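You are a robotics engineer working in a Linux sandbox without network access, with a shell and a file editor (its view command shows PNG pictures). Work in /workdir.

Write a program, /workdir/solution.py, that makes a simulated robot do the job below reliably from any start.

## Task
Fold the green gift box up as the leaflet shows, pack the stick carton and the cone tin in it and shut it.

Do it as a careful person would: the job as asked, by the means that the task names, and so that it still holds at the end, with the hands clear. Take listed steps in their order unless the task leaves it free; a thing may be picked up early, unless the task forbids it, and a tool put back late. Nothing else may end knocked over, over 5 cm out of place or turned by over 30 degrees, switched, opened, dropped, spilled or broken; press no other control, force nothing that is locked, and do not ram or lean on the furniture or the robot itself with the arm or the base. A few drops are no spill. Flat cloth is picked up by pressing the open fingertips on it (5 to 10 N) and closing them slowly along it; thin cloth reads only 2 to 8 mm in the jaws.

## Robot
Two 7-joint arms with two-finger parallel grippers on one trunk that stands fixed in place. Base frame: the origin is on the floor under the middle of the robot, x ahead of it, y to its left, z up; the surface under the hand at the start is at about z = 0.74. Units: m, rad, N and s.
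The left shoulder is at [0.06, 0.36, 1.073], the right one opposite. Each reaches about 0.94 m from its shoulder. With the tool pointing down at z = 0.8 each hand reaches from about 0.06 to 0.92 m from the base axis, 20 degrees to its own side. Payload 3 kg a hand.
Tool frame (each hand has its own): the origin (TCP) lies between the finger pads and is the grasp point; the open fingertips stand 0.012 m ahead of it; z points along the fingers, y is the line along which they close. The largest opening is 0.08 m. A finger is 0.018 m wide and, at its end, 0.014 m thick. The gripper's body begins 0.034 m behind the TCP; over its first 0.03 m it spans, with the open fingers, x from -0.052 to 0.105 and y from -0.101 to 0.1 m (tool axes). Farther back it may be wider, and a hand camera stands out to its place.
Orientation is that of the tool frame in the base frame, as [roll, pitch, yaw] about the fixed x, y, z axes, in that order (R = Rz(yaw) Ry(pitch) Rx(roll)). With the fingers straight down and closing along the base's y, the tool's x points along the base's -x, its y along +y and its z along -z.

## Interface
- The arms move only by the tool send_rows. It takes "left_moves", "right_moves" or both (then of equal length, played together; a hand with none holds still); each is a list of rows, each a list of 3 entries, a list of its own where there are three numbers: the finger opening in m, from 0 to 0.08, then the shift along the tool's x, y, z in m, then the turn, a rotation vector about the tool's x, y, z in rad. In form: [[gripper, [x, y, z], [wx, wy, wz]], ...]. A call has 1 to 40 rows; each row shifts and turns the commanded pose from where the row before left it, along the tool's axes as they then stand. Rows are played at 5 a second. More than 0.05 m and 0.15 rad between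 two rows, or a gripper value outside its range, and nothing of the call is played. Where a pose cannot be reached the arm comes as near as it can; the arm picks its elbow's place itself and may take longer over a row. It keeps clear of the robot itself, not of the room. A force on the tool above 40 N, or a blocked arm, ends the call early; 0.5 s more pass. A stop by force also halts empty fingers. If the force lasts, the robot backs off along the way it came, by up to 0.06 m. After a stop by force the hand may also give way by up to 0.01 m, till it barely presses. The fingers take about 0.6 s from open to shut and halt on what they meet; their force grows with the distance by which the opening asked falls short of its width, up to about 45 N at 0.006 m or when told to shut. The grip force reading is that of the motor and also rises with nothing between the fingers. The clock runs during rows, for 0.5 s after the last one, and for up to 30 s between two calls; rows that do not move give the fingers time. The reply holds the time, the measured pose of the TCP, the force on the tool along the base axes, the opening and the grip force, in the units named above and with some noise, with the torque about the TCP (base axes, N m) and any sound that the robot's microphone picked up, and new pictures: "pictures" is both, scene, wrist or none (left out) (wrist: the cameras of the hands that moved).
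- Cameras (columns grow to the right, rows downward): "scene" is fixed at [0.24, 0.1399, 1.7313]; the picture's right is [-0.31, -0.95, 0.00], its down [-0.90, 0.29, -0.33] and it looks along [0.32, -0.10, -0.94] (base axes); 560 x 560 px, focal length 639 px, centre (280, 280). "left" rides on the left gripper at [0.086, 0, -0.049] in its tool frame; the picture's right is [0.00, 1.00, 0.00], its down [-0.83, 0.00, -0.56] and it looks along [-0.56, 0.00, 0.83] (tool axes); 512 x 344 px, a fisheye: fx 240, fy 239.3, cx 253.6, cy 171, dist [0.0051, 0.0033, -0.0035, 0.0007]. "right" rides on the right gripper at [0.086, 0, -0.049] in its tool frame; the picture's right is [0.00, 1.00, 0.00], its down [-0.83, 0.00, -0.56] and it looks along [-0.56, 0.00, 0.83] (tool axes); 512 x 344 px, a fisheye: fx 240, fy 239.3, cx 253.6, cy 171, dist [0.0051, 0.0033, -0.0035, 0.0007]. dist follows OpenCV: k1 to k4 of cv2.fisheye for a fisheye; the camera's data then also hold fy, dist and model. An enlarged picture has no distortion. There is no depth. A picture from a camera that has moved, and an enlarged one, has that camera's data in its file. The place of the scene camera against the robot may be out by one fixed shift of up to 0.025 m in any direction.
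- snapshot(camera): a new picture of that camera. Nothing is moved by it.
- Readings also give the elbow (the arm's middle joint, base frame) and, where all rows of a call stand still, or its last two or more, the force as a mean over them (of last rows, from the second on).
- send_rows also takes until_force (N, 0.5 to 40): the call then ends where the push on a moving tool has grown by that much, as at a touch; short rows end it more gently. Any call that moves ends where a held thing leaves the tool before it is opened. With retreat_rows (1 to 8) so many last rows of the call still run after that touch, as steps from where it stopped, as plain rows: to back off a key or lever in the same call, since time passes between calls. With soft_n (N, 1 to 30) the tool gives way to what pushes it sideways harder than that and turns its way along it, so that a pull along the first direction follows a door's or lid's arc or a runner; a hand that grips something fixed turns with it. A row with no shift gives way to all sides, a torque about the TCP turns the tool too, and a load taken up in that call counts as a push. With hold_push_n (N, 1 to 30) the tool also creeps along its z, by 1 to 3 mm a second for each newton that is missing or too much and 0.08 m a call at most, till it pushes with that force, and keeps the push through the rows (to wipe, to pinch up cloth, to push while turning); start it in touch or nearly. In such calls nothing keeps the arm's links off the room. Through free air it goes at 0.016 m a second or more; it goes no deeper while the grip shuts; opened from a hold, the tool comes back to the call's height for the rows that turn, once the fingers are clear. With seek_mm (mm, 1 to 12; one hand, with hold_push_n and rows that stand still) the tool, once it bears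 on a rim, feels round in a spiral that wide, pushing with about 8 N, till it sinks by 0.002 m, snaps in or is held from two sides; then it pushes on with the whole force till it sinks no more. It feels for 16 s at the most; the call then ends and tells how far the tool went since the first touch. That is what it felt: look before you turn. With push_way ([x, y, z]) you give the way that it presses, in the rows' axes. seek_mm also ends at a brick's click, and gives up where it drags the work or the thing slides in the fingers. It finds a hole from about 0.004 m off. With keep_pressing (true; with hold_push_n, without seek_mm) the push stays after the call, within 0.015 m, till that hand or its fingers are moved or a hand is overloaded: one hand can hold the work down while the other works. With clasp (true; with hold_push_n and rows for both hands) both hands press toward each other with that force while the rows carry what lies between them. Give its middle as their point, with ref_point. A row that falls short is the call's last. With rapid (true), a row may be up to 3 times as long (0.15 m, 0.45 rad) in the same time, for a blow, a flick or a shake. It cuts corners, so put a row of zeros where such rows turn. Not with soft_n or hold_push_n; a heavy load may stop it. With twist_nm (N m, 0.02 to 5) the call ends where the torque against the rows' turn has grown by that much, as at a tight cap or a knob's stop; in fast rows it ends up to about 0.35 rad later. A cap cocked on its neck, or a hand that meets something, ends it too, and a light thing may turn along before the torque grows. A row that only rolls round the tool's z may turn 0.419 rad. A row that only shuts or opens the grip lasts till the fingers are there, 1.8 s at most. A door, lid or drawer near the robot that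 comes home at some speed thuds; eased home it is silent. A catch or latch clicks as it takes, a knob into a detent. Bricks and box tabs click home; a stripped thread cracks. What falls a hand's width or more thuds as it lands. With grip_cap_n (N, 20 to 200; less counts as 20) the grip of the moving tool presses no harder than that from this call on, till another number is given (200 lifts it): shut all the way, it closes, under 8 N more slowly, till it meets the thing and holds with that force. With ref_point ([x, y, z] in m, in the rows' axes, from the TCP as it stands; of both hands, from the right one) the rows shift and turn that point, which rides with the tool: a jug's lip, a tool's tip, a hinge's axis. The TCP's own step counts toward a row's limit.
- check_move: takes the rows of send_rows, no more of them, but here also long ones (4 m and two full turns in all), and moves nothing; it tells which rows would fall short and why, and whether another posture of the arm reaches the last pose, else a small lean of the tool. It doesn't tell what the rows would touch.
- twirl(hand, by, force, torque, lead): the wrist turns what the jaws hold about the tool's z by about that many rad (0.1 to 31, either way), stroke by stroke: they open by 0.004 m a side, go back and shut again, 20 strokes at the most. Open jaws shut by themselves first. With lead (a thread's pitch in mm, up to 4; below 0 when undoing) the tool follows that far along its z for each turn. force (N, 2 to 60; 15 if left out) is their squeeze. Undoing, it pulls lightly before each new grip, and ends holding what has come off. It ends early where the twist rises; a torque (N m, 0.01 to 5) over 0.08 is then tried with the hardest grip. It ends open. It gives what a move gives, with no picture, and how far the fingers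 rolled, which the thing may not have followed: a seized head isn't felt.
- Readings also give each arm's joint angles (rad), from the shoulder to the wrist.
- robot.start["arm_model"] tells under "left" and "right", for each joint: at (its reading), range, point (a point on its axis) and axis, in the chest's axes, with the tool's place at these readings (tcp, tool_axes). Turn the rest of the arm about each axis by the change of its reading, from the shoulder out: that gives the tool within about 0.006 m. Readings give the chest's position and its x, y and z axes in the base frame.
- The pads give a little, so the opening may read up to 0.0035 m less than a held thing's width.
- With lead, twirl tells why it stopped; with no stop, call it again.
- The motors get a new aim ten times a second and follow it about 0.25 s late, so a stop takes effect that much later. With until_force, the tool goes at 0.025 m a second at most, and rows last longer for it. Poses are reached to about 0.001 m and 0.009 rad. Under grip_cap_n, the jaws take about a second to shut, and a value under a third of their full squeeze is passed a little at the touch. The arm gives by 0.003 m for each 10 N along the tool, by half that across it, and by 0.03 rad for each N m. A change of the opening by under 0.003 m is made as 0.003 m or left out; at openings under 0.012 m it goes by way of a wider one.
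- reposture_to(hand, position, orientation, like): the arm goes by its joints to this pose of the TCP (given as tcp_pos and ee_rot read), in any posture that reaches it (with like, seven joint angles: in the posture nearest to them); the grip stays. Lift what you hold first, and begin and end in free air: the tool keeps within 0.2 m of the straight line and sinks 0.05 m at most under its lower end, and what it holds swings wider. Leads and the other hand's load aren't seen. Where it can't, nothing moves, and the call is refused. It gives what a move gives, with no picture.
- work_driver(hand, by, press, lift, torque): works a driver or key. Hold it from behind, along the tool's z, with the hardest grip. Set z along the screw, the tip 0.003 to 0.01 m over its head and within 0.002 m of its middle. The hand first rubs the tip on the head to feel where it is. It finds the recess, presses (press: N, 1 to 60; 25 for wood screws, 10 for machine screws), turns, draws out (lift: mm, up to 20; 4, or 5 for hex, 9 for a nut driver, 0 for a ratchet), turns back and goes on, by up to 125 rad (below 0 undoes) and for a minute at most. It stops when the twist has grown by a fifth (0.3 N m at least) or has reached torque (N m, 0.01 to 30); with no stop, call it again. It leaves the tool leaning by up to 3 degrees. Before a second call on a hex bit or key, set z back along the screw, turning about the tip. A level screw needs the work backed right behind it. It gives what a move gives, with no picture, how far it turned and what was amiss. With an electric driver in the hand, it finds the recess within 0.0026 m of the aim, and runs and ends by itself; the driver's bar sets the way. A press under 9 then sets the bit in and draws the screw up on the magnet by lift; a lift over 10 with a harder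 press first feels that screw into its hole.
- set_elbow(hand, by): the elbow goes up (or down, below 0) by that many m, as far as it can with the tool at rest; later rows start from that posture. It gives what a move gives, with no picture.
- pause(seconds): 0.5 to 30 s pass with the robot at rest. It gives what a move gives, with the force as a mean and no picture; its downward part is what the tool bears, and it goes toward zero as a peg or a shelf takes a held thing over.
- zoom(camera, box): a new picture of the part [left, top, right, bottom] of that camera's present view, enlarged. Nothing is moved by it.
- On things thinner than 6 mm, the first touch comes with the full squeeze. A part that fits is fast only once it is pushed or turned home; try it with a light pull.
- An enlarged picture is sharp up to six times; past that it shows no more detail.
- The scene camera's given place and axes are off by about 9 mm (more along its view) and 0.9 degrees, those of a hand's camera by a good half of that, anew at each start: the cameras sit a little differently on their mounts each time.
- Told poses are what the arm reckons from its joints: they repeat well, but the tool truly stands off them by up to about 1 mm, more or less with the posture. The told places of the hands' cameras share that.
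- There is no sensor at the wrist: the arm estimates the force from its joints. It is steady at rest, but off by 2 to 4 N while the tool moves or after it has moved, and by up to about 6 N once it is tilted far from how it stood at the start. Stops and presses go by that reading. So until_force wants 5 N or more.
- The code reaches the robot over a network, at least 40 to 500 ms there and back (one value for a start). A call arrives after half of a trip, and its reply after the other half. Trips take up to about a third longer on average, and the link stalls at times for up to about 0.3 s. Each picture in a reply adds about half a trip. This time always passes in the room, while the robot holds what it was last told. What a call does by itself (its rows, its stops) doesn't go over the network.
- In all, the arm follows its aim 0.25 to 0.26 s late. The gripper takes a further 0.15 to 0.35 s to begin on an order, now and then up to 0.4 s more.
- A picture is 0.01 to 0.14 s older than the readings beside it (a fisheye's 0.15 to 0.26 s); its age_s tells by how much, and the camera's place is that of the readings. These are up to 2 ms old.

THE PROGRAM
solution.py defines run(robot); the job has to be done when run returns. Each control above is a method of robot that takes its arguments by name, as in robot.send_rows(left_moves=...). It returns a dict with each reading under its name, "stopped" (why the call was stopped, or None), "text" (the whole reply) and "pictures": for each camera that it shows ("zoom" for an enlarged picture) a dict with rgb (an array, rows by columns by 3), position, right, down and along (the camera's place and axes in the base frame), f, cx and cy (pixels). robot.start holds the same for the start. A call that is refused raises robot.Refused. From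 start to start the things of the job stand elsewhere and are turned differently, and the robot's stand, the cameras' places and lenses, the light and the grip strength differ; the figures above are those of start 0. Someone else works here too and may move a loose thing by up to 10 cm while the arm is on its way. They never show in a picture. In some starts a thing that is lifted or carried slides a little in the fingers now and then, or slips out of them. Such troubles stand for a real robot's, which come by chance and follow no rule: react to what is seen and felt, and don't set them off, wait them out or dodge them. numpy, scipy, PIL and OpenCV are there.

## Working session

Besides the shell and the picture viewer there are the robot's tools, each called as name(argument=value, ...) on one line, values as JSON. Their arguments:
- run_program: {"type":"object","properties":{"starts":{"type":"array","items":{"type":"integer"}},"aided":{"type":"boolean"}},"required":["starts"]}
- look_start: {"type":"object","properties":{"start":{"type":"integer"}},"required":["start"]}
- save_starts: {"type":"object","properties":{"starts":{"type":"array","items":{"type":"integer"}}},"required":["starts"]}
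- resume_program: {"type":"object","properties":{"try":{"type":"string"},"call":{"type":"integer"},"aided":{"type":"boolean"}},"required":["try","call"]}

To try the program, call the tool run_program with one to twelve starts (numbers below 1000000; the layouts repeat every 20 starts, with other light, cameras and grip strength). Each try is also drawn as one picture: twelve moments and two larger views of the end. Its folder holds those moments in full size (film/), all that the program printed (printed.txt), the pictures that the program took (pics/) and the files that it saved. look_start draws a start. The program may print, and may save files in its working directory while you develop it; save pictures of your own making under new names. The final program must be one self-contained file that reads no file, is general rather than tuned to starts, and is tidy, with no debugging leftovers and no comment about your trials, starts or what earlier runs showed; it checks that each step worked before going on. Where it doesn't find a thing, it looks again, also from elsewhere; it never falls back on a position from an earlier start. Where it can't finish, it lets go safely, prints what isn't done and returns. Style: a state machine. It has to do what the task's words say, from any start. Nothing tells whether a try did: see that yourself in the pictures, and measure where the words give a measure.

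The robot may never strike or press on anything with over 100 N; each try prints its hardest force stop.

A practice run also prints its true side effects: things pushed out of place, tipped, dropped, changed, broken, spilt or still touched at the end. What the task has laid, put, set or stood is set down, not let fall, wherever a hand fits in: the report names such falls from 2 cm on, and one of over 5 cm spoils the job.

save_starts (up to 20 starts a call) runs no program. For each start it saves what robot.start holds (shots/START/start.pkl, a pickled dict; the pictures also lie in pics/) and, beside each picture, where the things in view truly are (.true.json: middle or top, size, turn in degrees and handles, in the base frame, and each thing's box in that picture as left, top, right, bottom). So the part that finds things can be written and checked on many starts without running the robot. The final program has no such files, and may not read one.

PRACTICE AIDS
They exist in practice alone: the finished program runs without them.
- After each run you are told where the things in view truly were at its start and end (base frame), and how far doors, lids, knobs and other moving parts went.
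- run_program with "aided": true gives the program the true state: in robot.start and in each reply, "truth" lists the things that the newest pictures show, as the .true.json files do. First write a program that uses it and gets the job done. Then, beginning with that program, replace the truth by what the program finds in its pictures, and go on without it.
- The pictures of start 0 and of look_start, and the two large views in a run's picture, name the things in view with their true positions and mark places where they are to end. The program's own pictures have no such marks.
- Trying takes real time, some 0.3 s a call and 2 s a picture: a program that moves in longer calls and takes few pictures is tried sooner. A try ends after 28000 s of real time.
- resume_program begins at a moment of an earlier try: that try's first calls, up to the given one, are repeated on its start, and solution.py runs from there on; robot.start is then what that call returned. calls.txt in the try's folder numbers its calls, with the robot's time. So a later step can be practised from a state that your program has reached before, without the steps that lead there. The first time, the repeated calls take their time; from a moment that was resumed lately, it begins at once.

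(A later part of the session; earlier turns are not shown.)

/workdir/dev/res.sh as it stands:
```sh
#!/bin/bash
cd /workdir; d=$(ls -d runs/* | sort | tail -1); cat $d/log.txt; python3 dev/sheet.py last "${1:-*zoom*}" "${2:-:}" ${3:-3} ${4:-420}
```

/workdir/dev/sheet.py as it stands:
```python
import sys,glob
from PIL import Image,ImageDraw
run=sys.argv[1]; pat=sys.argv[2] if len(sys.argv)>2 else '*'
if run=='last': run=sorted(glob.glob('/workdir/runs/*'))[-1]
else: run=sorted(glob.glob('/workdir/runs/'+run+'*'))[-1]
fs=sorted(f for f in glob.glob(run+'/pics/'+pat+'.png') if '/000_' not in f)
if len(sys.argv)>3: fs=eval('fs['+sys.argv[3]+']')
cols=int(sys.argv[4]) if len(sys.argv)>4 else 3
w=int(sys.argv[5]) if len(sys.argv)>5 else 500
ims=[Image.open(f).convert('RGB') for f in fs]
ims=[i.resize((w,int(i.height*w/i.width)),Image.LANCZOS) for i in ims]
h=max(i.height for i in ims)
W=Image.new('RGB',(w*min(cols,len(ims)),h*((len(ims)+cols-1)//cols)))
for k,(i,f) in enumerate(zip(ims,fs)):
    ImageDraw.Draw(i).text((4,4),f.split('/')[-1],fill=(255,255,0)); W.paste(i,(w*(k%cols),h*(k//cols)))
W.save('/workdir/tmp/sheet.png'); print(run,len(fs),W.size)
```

```bash
cd /workdir/dev; ./res.sh '*left' : 4 350 | cut -c1-170; d=../runs/$(ls ../runs|tail -1); tail -1 $d/calls.txt
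```

```text
[tuck held] t=297.1 l: e=[ 0.1 -0.5 -0.1] a=0.1 F=[ 1.3 -0.4  0.3] w=80.0 r: e=[ 0.6 -0.3  3. ] a=0.1 F=[ 0.5 -0.3  5.6] w=2.7 ey=-0.26
   J l el [0.09 0.36 1.4 ] [ 0.1 -0.2 -0.   2.6  0.   0.7 -1. ] r el [ 0.19 -0.26  1.36] [ 0.7  0.3 -0.1  2.1  0.2  0.7 -1.1]
[held] t=297.1 l: e=[ 0.1 -0.5 -0.1] a=0.1 F=[ 1.3 -0.4  0.3] w=80.0 r: e=[ 0.6 -0.3  3. ] a=0.1 F=[ 0.5 -0.3  5.6] w=2.7 ey=-0.26
      bw=90 fw=88 lbe=74 lfe=75 rbe=71 rfe=76 | box [-0.   0.7] dyaw 0.1 z 0.742 tilt 0
[edge] t=302.5 l: e=[ 0.5  0.9 -0.1] a=0.4 F=[0.2 1.8 0.2] w=63.6 r: e=[ 1.  -0.9 -0.3] a=0.3 F=[ 1.7  0.2 -0.1] w=2.7 ey=-0.27
      bw=88 fw=88 lbe=74 lfe=75 rbe=71 rfe=76 | box [2.8 0.3] dyaw 0.1 z 0.748 tilt 3
[down] t=305.1 l: e=[0.3 1.4 0. ] a=0.4 F=[-2.1  3.4 -0.4] w=63.2 r: e=[ 1.5 -1.9  3.4] a=0.2 F=[ 0.8 -3.5  6.6] w=2.7 ey=-0.26
      bw=89 fw=88 lbe=74 lfe=75 liw=3 low=5 lwt=3 rbe=71 rfe=76 | box [2.  0.6] dyaw 0.2 z 0.742 tilt 0
[side 38] t=309.1 l: e=[ 0.1  0.5 -0.2] a=0.5 F=[-0.4  0.6 -3.4] w=63.6 r: e=[ 1.5 -0.7  2.8] a=0.5 F=[ 1.7 -0.4  4.4] w=2.7 ey=-0.26
      bw=86 fw=86 lbe=76 lfe=75 liw=11 low=27 lwt=12 lid=5 rbe=71 rfe=76 | box [0.3 0.4] dyaw 0.3 z 0.741 tilt 0
[side 89] t=312.0 l: e=[ 0.3  0.1 -0.2] a=0.2 F=[1.5 0.5 0. ] w=63.6 r: e=[ 1.2 -0.7  2.9] a=0.5 F=[ 0.6 -1.   5. ] w=2.7 ey=-0.26
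      bw=87 fw=80 lbe=89 lfe=88 liw=6 low=83 lwt=7 lid=3 rbe=71 | box [ 0.3 -0.2] dyaw 0.1 z 0.741 tilt 0
[over (80, 64, 0)] t=315.6 l: e=[1.1 0.6 2.3] a=0.4 F=[-1.4  5.1  8. ] w=63.2 r: e=[ 1.2 -1.3  2.7] a=0.6 F=[ 1.3 -1.3  4.1] w=2.7 ey=-0.26
      bw=88 fw=81 lbe=90 lfe=92 liw=26 low=90 lwt=66 lid=3 rbe=71 | box [ 1.3 -0.3] dyaw 0.4 z 0.741 tilt 0
[over (80, 58, 0)] t=317.3 l: e=[ 1.4 -0.2  4.8] a=0.6 F=[-1.8  4.6 13.5] w=63.6 r: e=[ 1.1 -1.3  2.7] a=0.6 F=[ 0.9 -1.   3.9] w=2.7 ey=-0.26
      bw=88 fw=82 lbe=90 lfe=94 liw=32 low=90 lwt=78 lid=3 rbe=71 | box [ 1.3 -0.3] dyaw 0.4 z 0.741 tilt 0
[over (58, 40, 0)] t=319.7 l: e=[ 0.1 -0.1  0.2] a=0.4 F=[0.6 0.8 2.3] w=64.0 r: e=[ 1.2 -0.9  2.7] a=0.6 F=[ 0.9 -0.7  4.7] w=2.7 ey=-0.26
      bw=88 fw=84 lbe=89 lfe=92 liw=42 low=89 lwt=89 lid=2 rbe=71 rfe=76 | box [ 1.  -0.4] dyaw 0.2 z 0.741 tilt 0
[over (58, 24, 0)] t=321.6 l: e=[-0.2 -0.5 -0.7] a=0.3 F=[ 0.1 -1.2  1. ] w=64.0 r: e=[ 1.1 -0.3  2.9] a=0.6 F=[0.7 1.5 4.2] w=2.7 ey=-0.26
      bw=88 fw=84 lbe=89 lfe=89 liw=54 low=88 lwt=91 lid=2 rbe=71 rfe=76 | box [ 0.  -0.4] dyaw 0.2 z 0.741 tilt 0
[35] t=323.4 l: e=[ 0.3 -0.2 -0.7] a=0.3 F=[-0.6 -3.3  0.8] w=35.5 r: e=[0.8 0.9 2.9] a=0.7 F=[0.4 2.9 5.1] w=2.7 ey=-0.26
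      bw=88 fw=84 lbe=89 lfe=89 liw=68 low=89 lwt=91 lid=2 rbe=71 rfe=76 | box [-2.  -0.2] dyaw -0.4 z 0.742 tilt 0
[20] t=325.6 l: e=[ 0.2 -0.5 -0.2] a=0.2 F=[ 0.2 -3.1  1.8] w=21.1 r: e=[0.5 1.8 3.1] a=1.0 F=[1.  5.4 5.3] w=2.7 ey=-0.26
      bw=88 fw=84 lbe=89 lfe=89 liw=76 low=89 lwt=89 rbe=71 rfe=76 | box [-4.7 -0.3] dyaw -0.6 z 0.742 tilt 1
[14] t=327.7 l: e=[0.8 0.2 0. ] a=0.4 F=[ 0.6 -1.5  2.4] w=16.0 r: e=[0.5 1.4 2.8] a=0.6 F=[1.2 4.4 5.9] w=2.7 ey=-0.26
      bw=89 fw=84 lbe=89 lfe=89 liw=94 low=89 lwt=76 rbe=71 rfe=76 | box [-3.   0.2] dyaw -0.6 z 0.742 tilt 0
[palm] t=330.7 l: e=[ 1.5 -0.1  5.5] a=0.6 F=[-0.8  2.2 15.1] w=16.4 r: e=[-0.2  2.   2.9] a=0.6 F=[0.9 5.2 6. ] w=2.7 ey=-0.26
      bw=89 fw=84 lbe=90 lfe=89 liw=96 low=90 lwt=74 rbe=71 rfe=76 | box [-2.7  0.3] dyaw -0.4 z 0.741 tilt 0
[shut] t=333.1 l: e=[1.6 0.5 5.3] a=0.8 F=[-4.8  4.4 24.3] w=14.4 r: e=[-0.1  1.7  2.8] a=0.7 F=[0.4 3.2 5.9] w=2.7 ey=-0.26
      bw=89 fw=84 lbe=90 lfe=89 liw=100 low=89 lwt=73 rbe=71 rfe=76 | box [-2.7  0.3] dyaw -0.4 z 0.741 tilt 0
[open] t=336.4 l: e=[-0.2  0.2 -1.5] a=0.2 F=[ 0.6  0.  -1.1] w=50.3 r: e=[0.8 0.5 2.9] a=0.5 F=[0.3 0.1 3.9] w=2.7 ey=-0.26
      bw=89 fw=84 lbe=86 lfe=82 liw=60 low=50 lwt=52 rbe=71 | box [-1.   0.7] dyaw -0.1 z 0.742 tilt 0
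/workdir/runs/061_start3 15 (1400, 940)
130 336.4 s send_rows
```

```bash
cd /workdir/dev; cat lib.py lib2.py st.py s6.py e30.py mk.sh res.sh
```

```text
import numpy as np, cv2
from scipy.spatial.transform import Rotation as Rot
from PIL import Image
np.set_printoptions(precision=4, suppress=True, linewidth=160)
TZ=0.74
def Rx(d): return Rot.from_euler('x',d,degrees=True).as_matrix()
def Ry(d): return Rot.from_euler('y',d,degrees=True).as_matrix()
def Rz(d): return Rot.from_euler('z',d,degrees=True).as_matrix()
DOWN=np.diag([-1.,1.,-1.])
def V(*a): return np.array(a,float)
class Abort(Exception): pass
class Bot:
    strict=False
    def __init__(s,robot):
        s.r=robot; s.last=robot.start; s.cmd={}; s.g={}; s.T={}; s.n=0
        for h in ('left','right'):
            s.sync(h); s.g[h]=min(0.08,max(0,robot.start[h+'_width']))
        s.take(robot.start)
    def take(s,r):
        for t in r.get('truth',[]) or []:
            s.T[t['name'].replace('green gift box ','')]=t
    def pose(s,h):
        return np.array(s.last[h+'_tcp_pos']), Rot.from_euler('xyz',s.last[h+'_ee_rot']).as_matrix()
    def sync(s,h): s.cmd[h]=s.pose(h)
    def F(s,h): return np.array(s.last[h+'_force'])
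    def rows(s,h,poses):
        p,R=s.cmd[h]; out=[]
        for q,Q,g in poses:
            out.append([float(g),(R.T@(q-p)).tolist(),Rot.from_matrix(R.T@Q).as_rotvec().tolist()]); p,R=q,Q
        return out
    def path(s,keys,step=0.04,turn=0.13):
        """keys: list of dicts hand->(p,R,g)"""
        cur={h:(*s.cmd[h],s.g[h]) for h in s.cmd}
        hs=[h for h in ('left','right') if any(h in k for k in keys)]
        out={h:[] for h in hs}
        for k in keys:
            n=k.get('n',1); tg={}
            for h in hs:
                t=k.get(h,cur[h]); t=tuple(t[i] if i<len(t) and t[i] is not None else cur[h][i] for i in range(3)); tg[h]=t
                n=max(n,int(np.ceil(np.linalg.norm(t[0]-cur[h][0])/k.get('step',step)-1e-6)),int(np.ceil(Rot.from_matrix(cur[h][1].T@t[1]).magnitude()/turn-1e-6)))
            for h in hs:
                a,b=cur[h],tg[h]; w=Rot.from_matrix(a[1].T@b[1]).as_rotvec()
                for i in range(1,n+1):
                    out[h].append((a[0]+(b[0]-a[0])*i/n,a[1]@Rot.from_rotvec(w*i/n).as_matrix(),b[2]))
                cur[h]=b
        return out
    def go(s,keys,step=0.04,turn=0.13,**kw):
        if isinstance(keys,dict): keys=[keys]
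        P=s.path(keys,step,turn); n=len(next(iter(P.values())))
        for i in range(0,n,40):
            a={h+'_moves':s.rows(h,P[h][i:i+40]) for h in P}
            r=s.r.send_rows(**a,**kw); s.last=r; s.take(r); s.n+=1
            for h in P:
                q=P[h][i:i+40][-1]; s.cmd[h]=q[:2]; s.g[h]=q[2]
            ex=s.notes(r); _jl.write(f"{r['time']:.1f} "+' '.join(f"{h[0]} {np.round(r[h+'_tcp_pos'],2)} el {np.round(r[h+'_elbow'],2)} {np.round(r[h+'_joint angles'],1)}" for h in ('left','right'))+'\n')
            if ex: print('NOTE',ex[:400])
            if r['stopped'] or 'short' in ex or 'ended' in ex:
                for h in (s.cmd if r['stopped'] and 'limit' in r['stopped'] else P): s.sync(h)
                if s.strict and 'until_force' not in kw: s.show('ABORT'); raise Abort()
                break
        return r
    def notes(s,r):
        return ' | '.join(l for l in r['text'].split('\n') if l and not l.startswith(('time:','left_','right_','chest','left joints allow','right joints allow','stops so far')) and 'picture' not in l[:12])
    def check(s,keys):
        if isinstance(keys,dict): keys=[keys]
        P=s.path(keys,9,9)
        return s.r.check_move(**{h+'_moves':s.rows(h,P[h]) for h in P})
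    def show(s,tag=''):
        o=f"[{tag}] t={s.last['time']:.1f}"
        for h in ('left','right'):
            p,R=s.pose(h); e=(p-s.cmd[h][0])*1000
            o+=f" {h[0]}: e={np.round(e,1)} a={np.degrees(Rot.from_matrix(R.T@s.cmd[h][1]).magnitude()):.1f} F={np.round(s.F(h),1)} w={s.last[h+'_width']*1000:.1f}"
        o+=f" ey={s.last['right_elbow'][1]:.2f}"
        print(o)
    def zoom(s,p,half,cam='scene'):
        c=s.r.start['pictures']['scene'] if 'scene' in (s.r.start.get('pictures') or {}) else s.scene()
        d=p-c['position']; z=d@c['along']; u=c['cx']+c['f']*(d@c['right'])/z; v=c['cy']+c['f']*(d@c['down'])/z; w=c['f']*half/z
        r=s.r.zoom(camera='scene',box=[int(max(0,u-w)),int(max(0,v-w)),int(min(560,u+w)),int(min(560,v+w))]); s.take(r); return r
    def scene(s):
        if not hasattr(s,'_sc'): s._sc=s.r.snapshot(camera='scene')['pictures']['scene']
        return s._sc
    def snap(s,cam='scene'):
        r=s.r.snapshot(camera=cam); s.take(r); return r
    def angles(s,r):
        print('   ang:',{t['name'].replace('green gift box ',''):t['now'] for t in r.get('truth',[]) if 'now' in t and abs(t['now'])>0.5}, [(t['centre'],t['yaw'],t.get('tilt')) for t in r.get('truth',[]) if t['name']=='green gift box'])
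class Frame:
    def __init__(s,c,yaw): s.o=V(c[0],c[1],TZ); s.R=Rz(yaw); s.yaw=yaw
    def p(s,x,y,z): return s.o+s.R@V(x,y,z)/1000
    def inv(s,p): return s.R.T@(p-s.o)*1000
    def tool(s,cam_az,lean_az=0,lean=0):
        """fingers down, camera towards azimuth cam_az (box frame), then body leaning towards lean_az"""
        R=Rz(cam_az)@np.diag([1.,-1.,-1.])
        ax=V(-np.sin(np.radians(lean_az)),np.cos(np.radians(lean_az)),0)
        return s.R@Rot.from_rotvec(ax*np.radians(lean)).as_matrix()@R
def boxframe(b):
    t=b.T['green gift box']; return Frame(t['centre'],t['yaw'])
def tip(p,R,off=(0,0,12)):
    return p-R@np.array(off)/1000
_jl=open('joints.txt','w',buffering=1)
_log=open('log.txt','w',buffering=1)
def print(*a):
    _log.write(' '.join(str(x) for x in a)+'\n')
def cs(d): return np.cos(np.radians(d)),np.sin(np.radians(d))
# ---- dev additions
PIV={'front wall':(0,-56.5),'back wall':(0,56.5),'left outer wall':(-108.2,0),'right outer wall':(108.2,0),'green gift box':(0,0)}
FLATPIV={'lid':(0,117.7),'tuck flap':(0,227.5),'left wall top':(-169.4,0),'right wall top':(169.4,0),'left inner wall':(-176.1,0),'right inner wall':(176.1,0)}
def tdict(r): return {t['name'].replace('green gift box ',''):t for t in r.get('truth',[])}
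def fit_truth(T,flat=False):
    P=dict(PIV); 
    if flat: P.update(FLATPIV)
    a=[];c=[]
    for k,v in P.items():
        if k in T: a.append(v); c.append((T[k].get('pivot') or T[k]['centre'])[:2])
    a=np.array(a)/1000; c=np.array(c)
    if len(a)<3: 
        t=T['green gift box']; return Frame(t['centre'],t['yaw'])
    A=a-a.mean(0); C=c-c.mean(0); th=np.arctan2((A[:,0]*C[:,1]-A[:,1]*C[:,0]).sum(),(A*C).sum())
    R=np.array([[np.cos(th),-np.sin(th)],[np.sin(th),np.cos(th)]]); o=c.mean(0)-R@a.mean(0)
    return Frame(o,np.degrees(th))
def H(B,pt,az,fwd=0,side=0,off=(0,0,-12),g=None):
    """tool pose: point off (upright hand axes = box axes) at pt; fwd leans to -Y, side to +X"""
    L=Rx(fwd)@Ry(side)
    return (B.p(*(np.array(pt,float)-L@np.array(off,float))),B.R@L@Rz(az)@np.diag([1.,-1.,-1.]),None if g is None else g/1000)
def inb(b,B,h,off=(0,0,12)):
    p,R=b.pose(h); return B.inv(p+R@np.array(off)/1000)
def rep(b,r,tag,B=None):
    b.show(tag); T=tdict(r)
    short=lambda k:''.join(w[0] for w in k.split()) if k!='lid' else 'lid'
    s=' '.join(f"{short(k)}={t['now']:.0f}" for k,t in sorted(T.items()) if 'now' in t and abs(t['now'])>1.5)
    if 'green gift box' in T:
        t=T['green gift box']; F=fit_truth(T)
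        s+=f" | box {np.round(B.inv(F.o)[:2],1) if B else F.o} dyaw {F.yaw-(B.yaw if B else 0):.1f} z {t['centre'][2]} tilt {t.get('tilt')}"
    print('     ',s)
def look(b,cam='scene',flat=False):
    r=b.snap(cam); return fit_truth(tdict(r),flat),r
def view(b,B,tag,half=0.25,c=(0,40,40)):
    r=b.zoom(B.p(*c),half); rep(b,r,tag,B); return r
SG={'left':-1,'right':1}
def cage(b,B,G):
    def K(F,x,y,z): return {h:H(F,(s*x,y,z),-90,0,0,(-s*14,0,-12),0) for h,s in SG.items()}
    b.go([K(B,165,133,90),K(B,165,133,10),{**K(B,165,133,2.5),'n':2},{**K(B,165,133,-1.5),'n':4},{'left':(None,),'n':1}]); b.show('table')
    z={h:inb(b,B,h)[2] for h in SG}; print(z); z=np.mean(list(z.values()))+0.9
    b.go([{**K(B,165,133,z),'n':1},{**K(B,127,123.5,z),'step':0.008}]); b.show('caged')
    n=int(np.ceil(max(np.linalg.norm(B.p(s*127,123,0)-G.p(s*127,123,0)) for s in (-1,1))/0.01))
    ks=[]
    for i in range(1,n+1):
        t=i/n; F=Frame(B.o+(G.o-B.o)*t,B.yaw+(G.yaw-B.yaw)*t); ks.append(K(F,127,123.5,z))
    b.go(ks); b.show('moved')
    b.go([{**K(G,140,127,z+1),'n':2},K(G,160,127,120)])
def chk(b,tag,keys):
    r=b.check(keys); print('CHECK',tag,r['text'][:230].replace('\n',' | '))
def shift(P,d): return (P[0]+d,)+tuple(P[1:])
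def pin(b,B,h,pt,az,fwd=0,side=0,g=60,depth=12,high=100,z0=3,bias=(0,0)):
    """bias: force in N that the hand puts on the work, box axes"""
    x,y=pt; z=z0+9*abs(np.sin(np.radians(fwd))); P=lambda z:H(B,(x,y,z),az,fwd,side,g=g)
    w=V(0.06,-0.36*SG[h],0)-P(z)[0]; w[2]=0; w=V(0.00050,0.00028,0)*w/np.linalg.norm(w)
    C=V(0.00042,0.00030,0); f=B.R@V(*bias,0)
    b.go(([{h:P(high)}] if high else [])+[{h:P(z+10)},{h:P(z+2.5),'n':2},{h:P(z),'n':2},{h:shift(P(z-2.5),2.5*w),'n':2},{h:shift(P(z-depth),depth*w+C*f),'n':3},{h:(None,),'n':2}]); b.show('pin')
    b.pinned=(h,P(z+3))
def unpin(b,up=None):
    h,P=b.pinned; b.go([{h:P,'n':3}]+([{h:shift(P,V(0,0,up/1000))}] if up else []))
def lift(b,B,h,hinge,u,L,az,half,lean,end,r_end,g=0,push=4.4,high=60,lean0=0,thick=18):
    u=V(*u,0); o=V(*hinge,0); off=-half*u+V(0,0,-12)
    P=lambda r,z,ln=lean0: H(B,o+r*u+V(0,0,z),az,-u[1]*ln,u[0]*ln,off,g)
    zz=thick*np.sin(np.radians(lean0))
    b.go([{h:P(L+7,high)},{h:P(L+5,10)},{h:P(L+4,zz+2.5),'n':2},{h:P(L+4,zz-1.5),'n':4},{h:(None,)}])
    z=zz-1.5+(b.pose(h)[0]-b.cmd[h][0])[2]*1000-0.3
    r=L-3; b.go([{h:P(L+3,z+0.5)},{h:P(r,z),'n':5},{h:(None,)}])
    for i in range(3):
        e=(b.pose(h)[0]-b.cmd[h][0])@(B.R@u)*1000
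        print('   edge z %.1f r %.1f e %.1f F'%(z,r,e),b.F(h))
        if e>1.6: break
        r-=2; b.go([{h:P(r,z),'n':2},{h:(None,)}])
    o=o+(r+e-L)*u; r0=L-push; ks=[{h:P(r0,z)}]
    for a in [1,2.5,4.5,7,10,14,18,23,29,35]+list(range(42,end,7))+[end,end]:
        c,s=cs(a); rr=np.interp(a,[25,65],[r0,r_end]); t=np.interp(a,[40,70],[0,1.5])
        ks.append({h:P(rr*c+t*s,np.interp(a,[0,40],[z,1.5])+rr*s-t*c,np.interp(a,[8,55],[lean0,lean]))})
    return ks,P
def front(b,B):
    b.go({'right':H(B,(130,-130,130),-90,g=0),'left':H(B,(-20,25,130),-90,-20,g=70)})
    pin(b,B,'left',(0,25),-90,fwd=-20,g=70,high=0,bias=(0,-2.2))
    ks,P=lift(b,B,'right',(35,-56.5),(0,-1),60.2,-90,9,28,113,45)
    r=b.go(ks[:9],pictures='wrist'); rep(b,r,'23',B)
    r=b.go(ks[9:],pictures='wrist'); rep(b,r,'113',B)
    b.go([{'right':P(20,50,28),'step':0.01},{'right':P(45,100,20)}]); view(b,B,'front')
    unpin(b,90)
def back(b,B):
    b.go([{'left':H(B,(-15,-12,110),-90,12)},{'right':H(B,(230,-60,150),-90)},{'right':H(B,(200,200,130),-90)}])
    pin(b,B,'left',(-15,-12),-90,fwd=12,g=70,high=0,bias=(0,2.2))
    h='right'
    ks,P=lift(b,B,h,(20,227.5),(0,1),54.1,-90,9,8,95,40,high=90)
    r=b.go(ks[:9],pictures='wrist'); rep(b,r,'23',B)
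    r=b.go(ks[9:],pictures='wrist'); rep(b,r,'95',B)
    b.go([{h:P(22,45,8),'step':0.01},{h:P(22,90,0)}])
    def G(y,z,g=None,fwd=0): return H(B,(25,y,z+38),0,fwd,10,(0,0,0),g)
    b.go([{h:G(227.5,70,60)},{h:G(227.5,2.5)},{h:(None,None,0.0),'n':6}]); view(b,B,'tuck pinched')
    def D(al,be): return G(56.5+61.2*cs(al)[0]+109.8*cs(be)[0],1.5+61.2*cs(al)[1]+109.8*cs(be)[1])
    b.go([{h:D(a,c)} for a,c in ((2,2),(5,4),(9,6),(14,8),(20,9),(27,9),(35,9),(45,8),(45,8))]); view(b,B,'45')
    b.go([{h:D(a,c)} for a,c in ((55,7),(65,6),(75,5),(85,4),(95,2),(104,1),(113,0),(113,0))]); view(b,B,'113')
    b.go([{h:D(a,0)} for a in (106,98,91,91)]+[{h:(None,None,0.06),'n':4},{h:shift(D(91,0),V(0,0,0.06))}]); view(b,B,'rest')
def tuck_pose(B,h,a,r,g=None,roll=0,up=0):
    s=SG[h]; p,R,g=H(B,(s*50,56.5+r*cs(a)[0],1.5+r*cs(a)[1]),-90+s*90,a-90,s*8,g=g)
    Q=B.R@Ry(s*roll)@B.R.T; o=B.p(s*108.2,0,0)
    return (o+Q@(p-o)+V(0,0,up/1000),Q@R,g)
def hold_tuck(b,B,h,a=80):
    P=lambda a,r,g=None: tuck_pose(B,h,a,r,g)
    b.go([{h:P(a,255,80)},{h:P(a,203)},{h:P(a,203,0)},{h:(None,),'n':5},{h:P(a,200.5),'n':2}]+[{h:P(x,200.5)} for x in np.linspace(a,90,5)[1:]]+[{h:P(90,199.5)},{h:(None,)}]); b.show('tuck held')
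    b.held=(h,P(90,203),P(90,260))
OVER2=[(109.7,97,15),(100,89.5,13),(94,82,10),(88,76,5),(82,69,0),(80,64,0),(80,60,0),(80,58,0)]
def side2(b,B,h):
    s=SG[h]; P=lambda x,z,ln=0: SP(B,s,x,z,ln); o='left' if s>0 else 'right'; T=lambda r,roll=0,up=0: tuck_pose(B,o,90,r,0,roll,up)
    def M(tag,ks): rep(b,b.go(ks,pictures='wrist'),tag,B)
    M('edge',[{h:P(250,90)},{h:P(245,15),o:T(203,3,2)},{h:P(242,2),'n':3},{h:P(236,2)},{h:P(231.5,2),'n':4},{h:(None,)}])
    M('down',[{h:P(230,2),o:T(203),'n':4},{o:T(199.5),'n':2},{o:(None,)}])
    arc=side_arc(B,s,108.2,0)
    def A(a): return arc(a,ip(a,[5,35,70],[4.5,5,1]),ip(a,[35,70],[9,12]),ip(a,[5,20,50,90],[0,20,20,15]))
    for S in ([5,6,7.5,9,11,13,16,19,22,26,30,34,38],[43,49,56,63,70,77,84,89]): M(f'side {S[-1]}',[{h:A(a)} for a in S+S[-1:]])
    for S in (OVER2[:6],OVER2[6:],[(70,55,0),(62,50,0),(58,40,0)],[(58,28,0),(58,24,0)]):
        M(f'over {S[-1]}',[{h:P(*k),'step':0.006} for k in S+S[-1:]])
    G=lambda z,g: H(B,(s*105,-8,z),-90,g=g)
    M('35',[{h:G(24,35)},{h:(None,),'n':3}])
    M('20',[{h:G(24,20)},{h:(None,),'n':3}])
    M('14',[{h:G(24,14)},{h:(None,),'n':3}])
    M('palm',[{h:G(14,14),'n':6},{h:(None,)}])
    M('shut',[{h:G(14,0)},{h:(None,),'n':4}])
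    M('open',[{h:G(14,50)},{h:(None,),'n':3},{h:G(90,50)}])
def run(robot):
    b=Bot(robot); b.strict=True; b.g['right']=0.0; B=Frame((0.48,0.06),-90); b.cmd['right']=hold_pose(B,'right',25)[:2]
    b.held=('right',hold_pose(B,'right',29),hold_pose(B,'right',110))
    try:
        unhold(b); b.go({'right':H(B,(60,-56,260),0,0,10,g=80)}); hold_tuck(b,B,'right'); J(b); rep(b,b.snap('left'),'held',B)
        side2(b,B,'left')
    except Abort: view(b,B,'abort')
#!/bin/bash
cd /workdir/dev; cat lib.py lib2.py "$@" > ../solution.py; python3 -m py_compile ../solution.py
#!/bin/bash
cd /workdir; d=$(ls -d runs/* | sort | tail -1); cat $d/log.txt; python3 dev/sheet.py last "${1:-*zoom*}" "${2:-:}" ${3:-3} ${4:-420}
```

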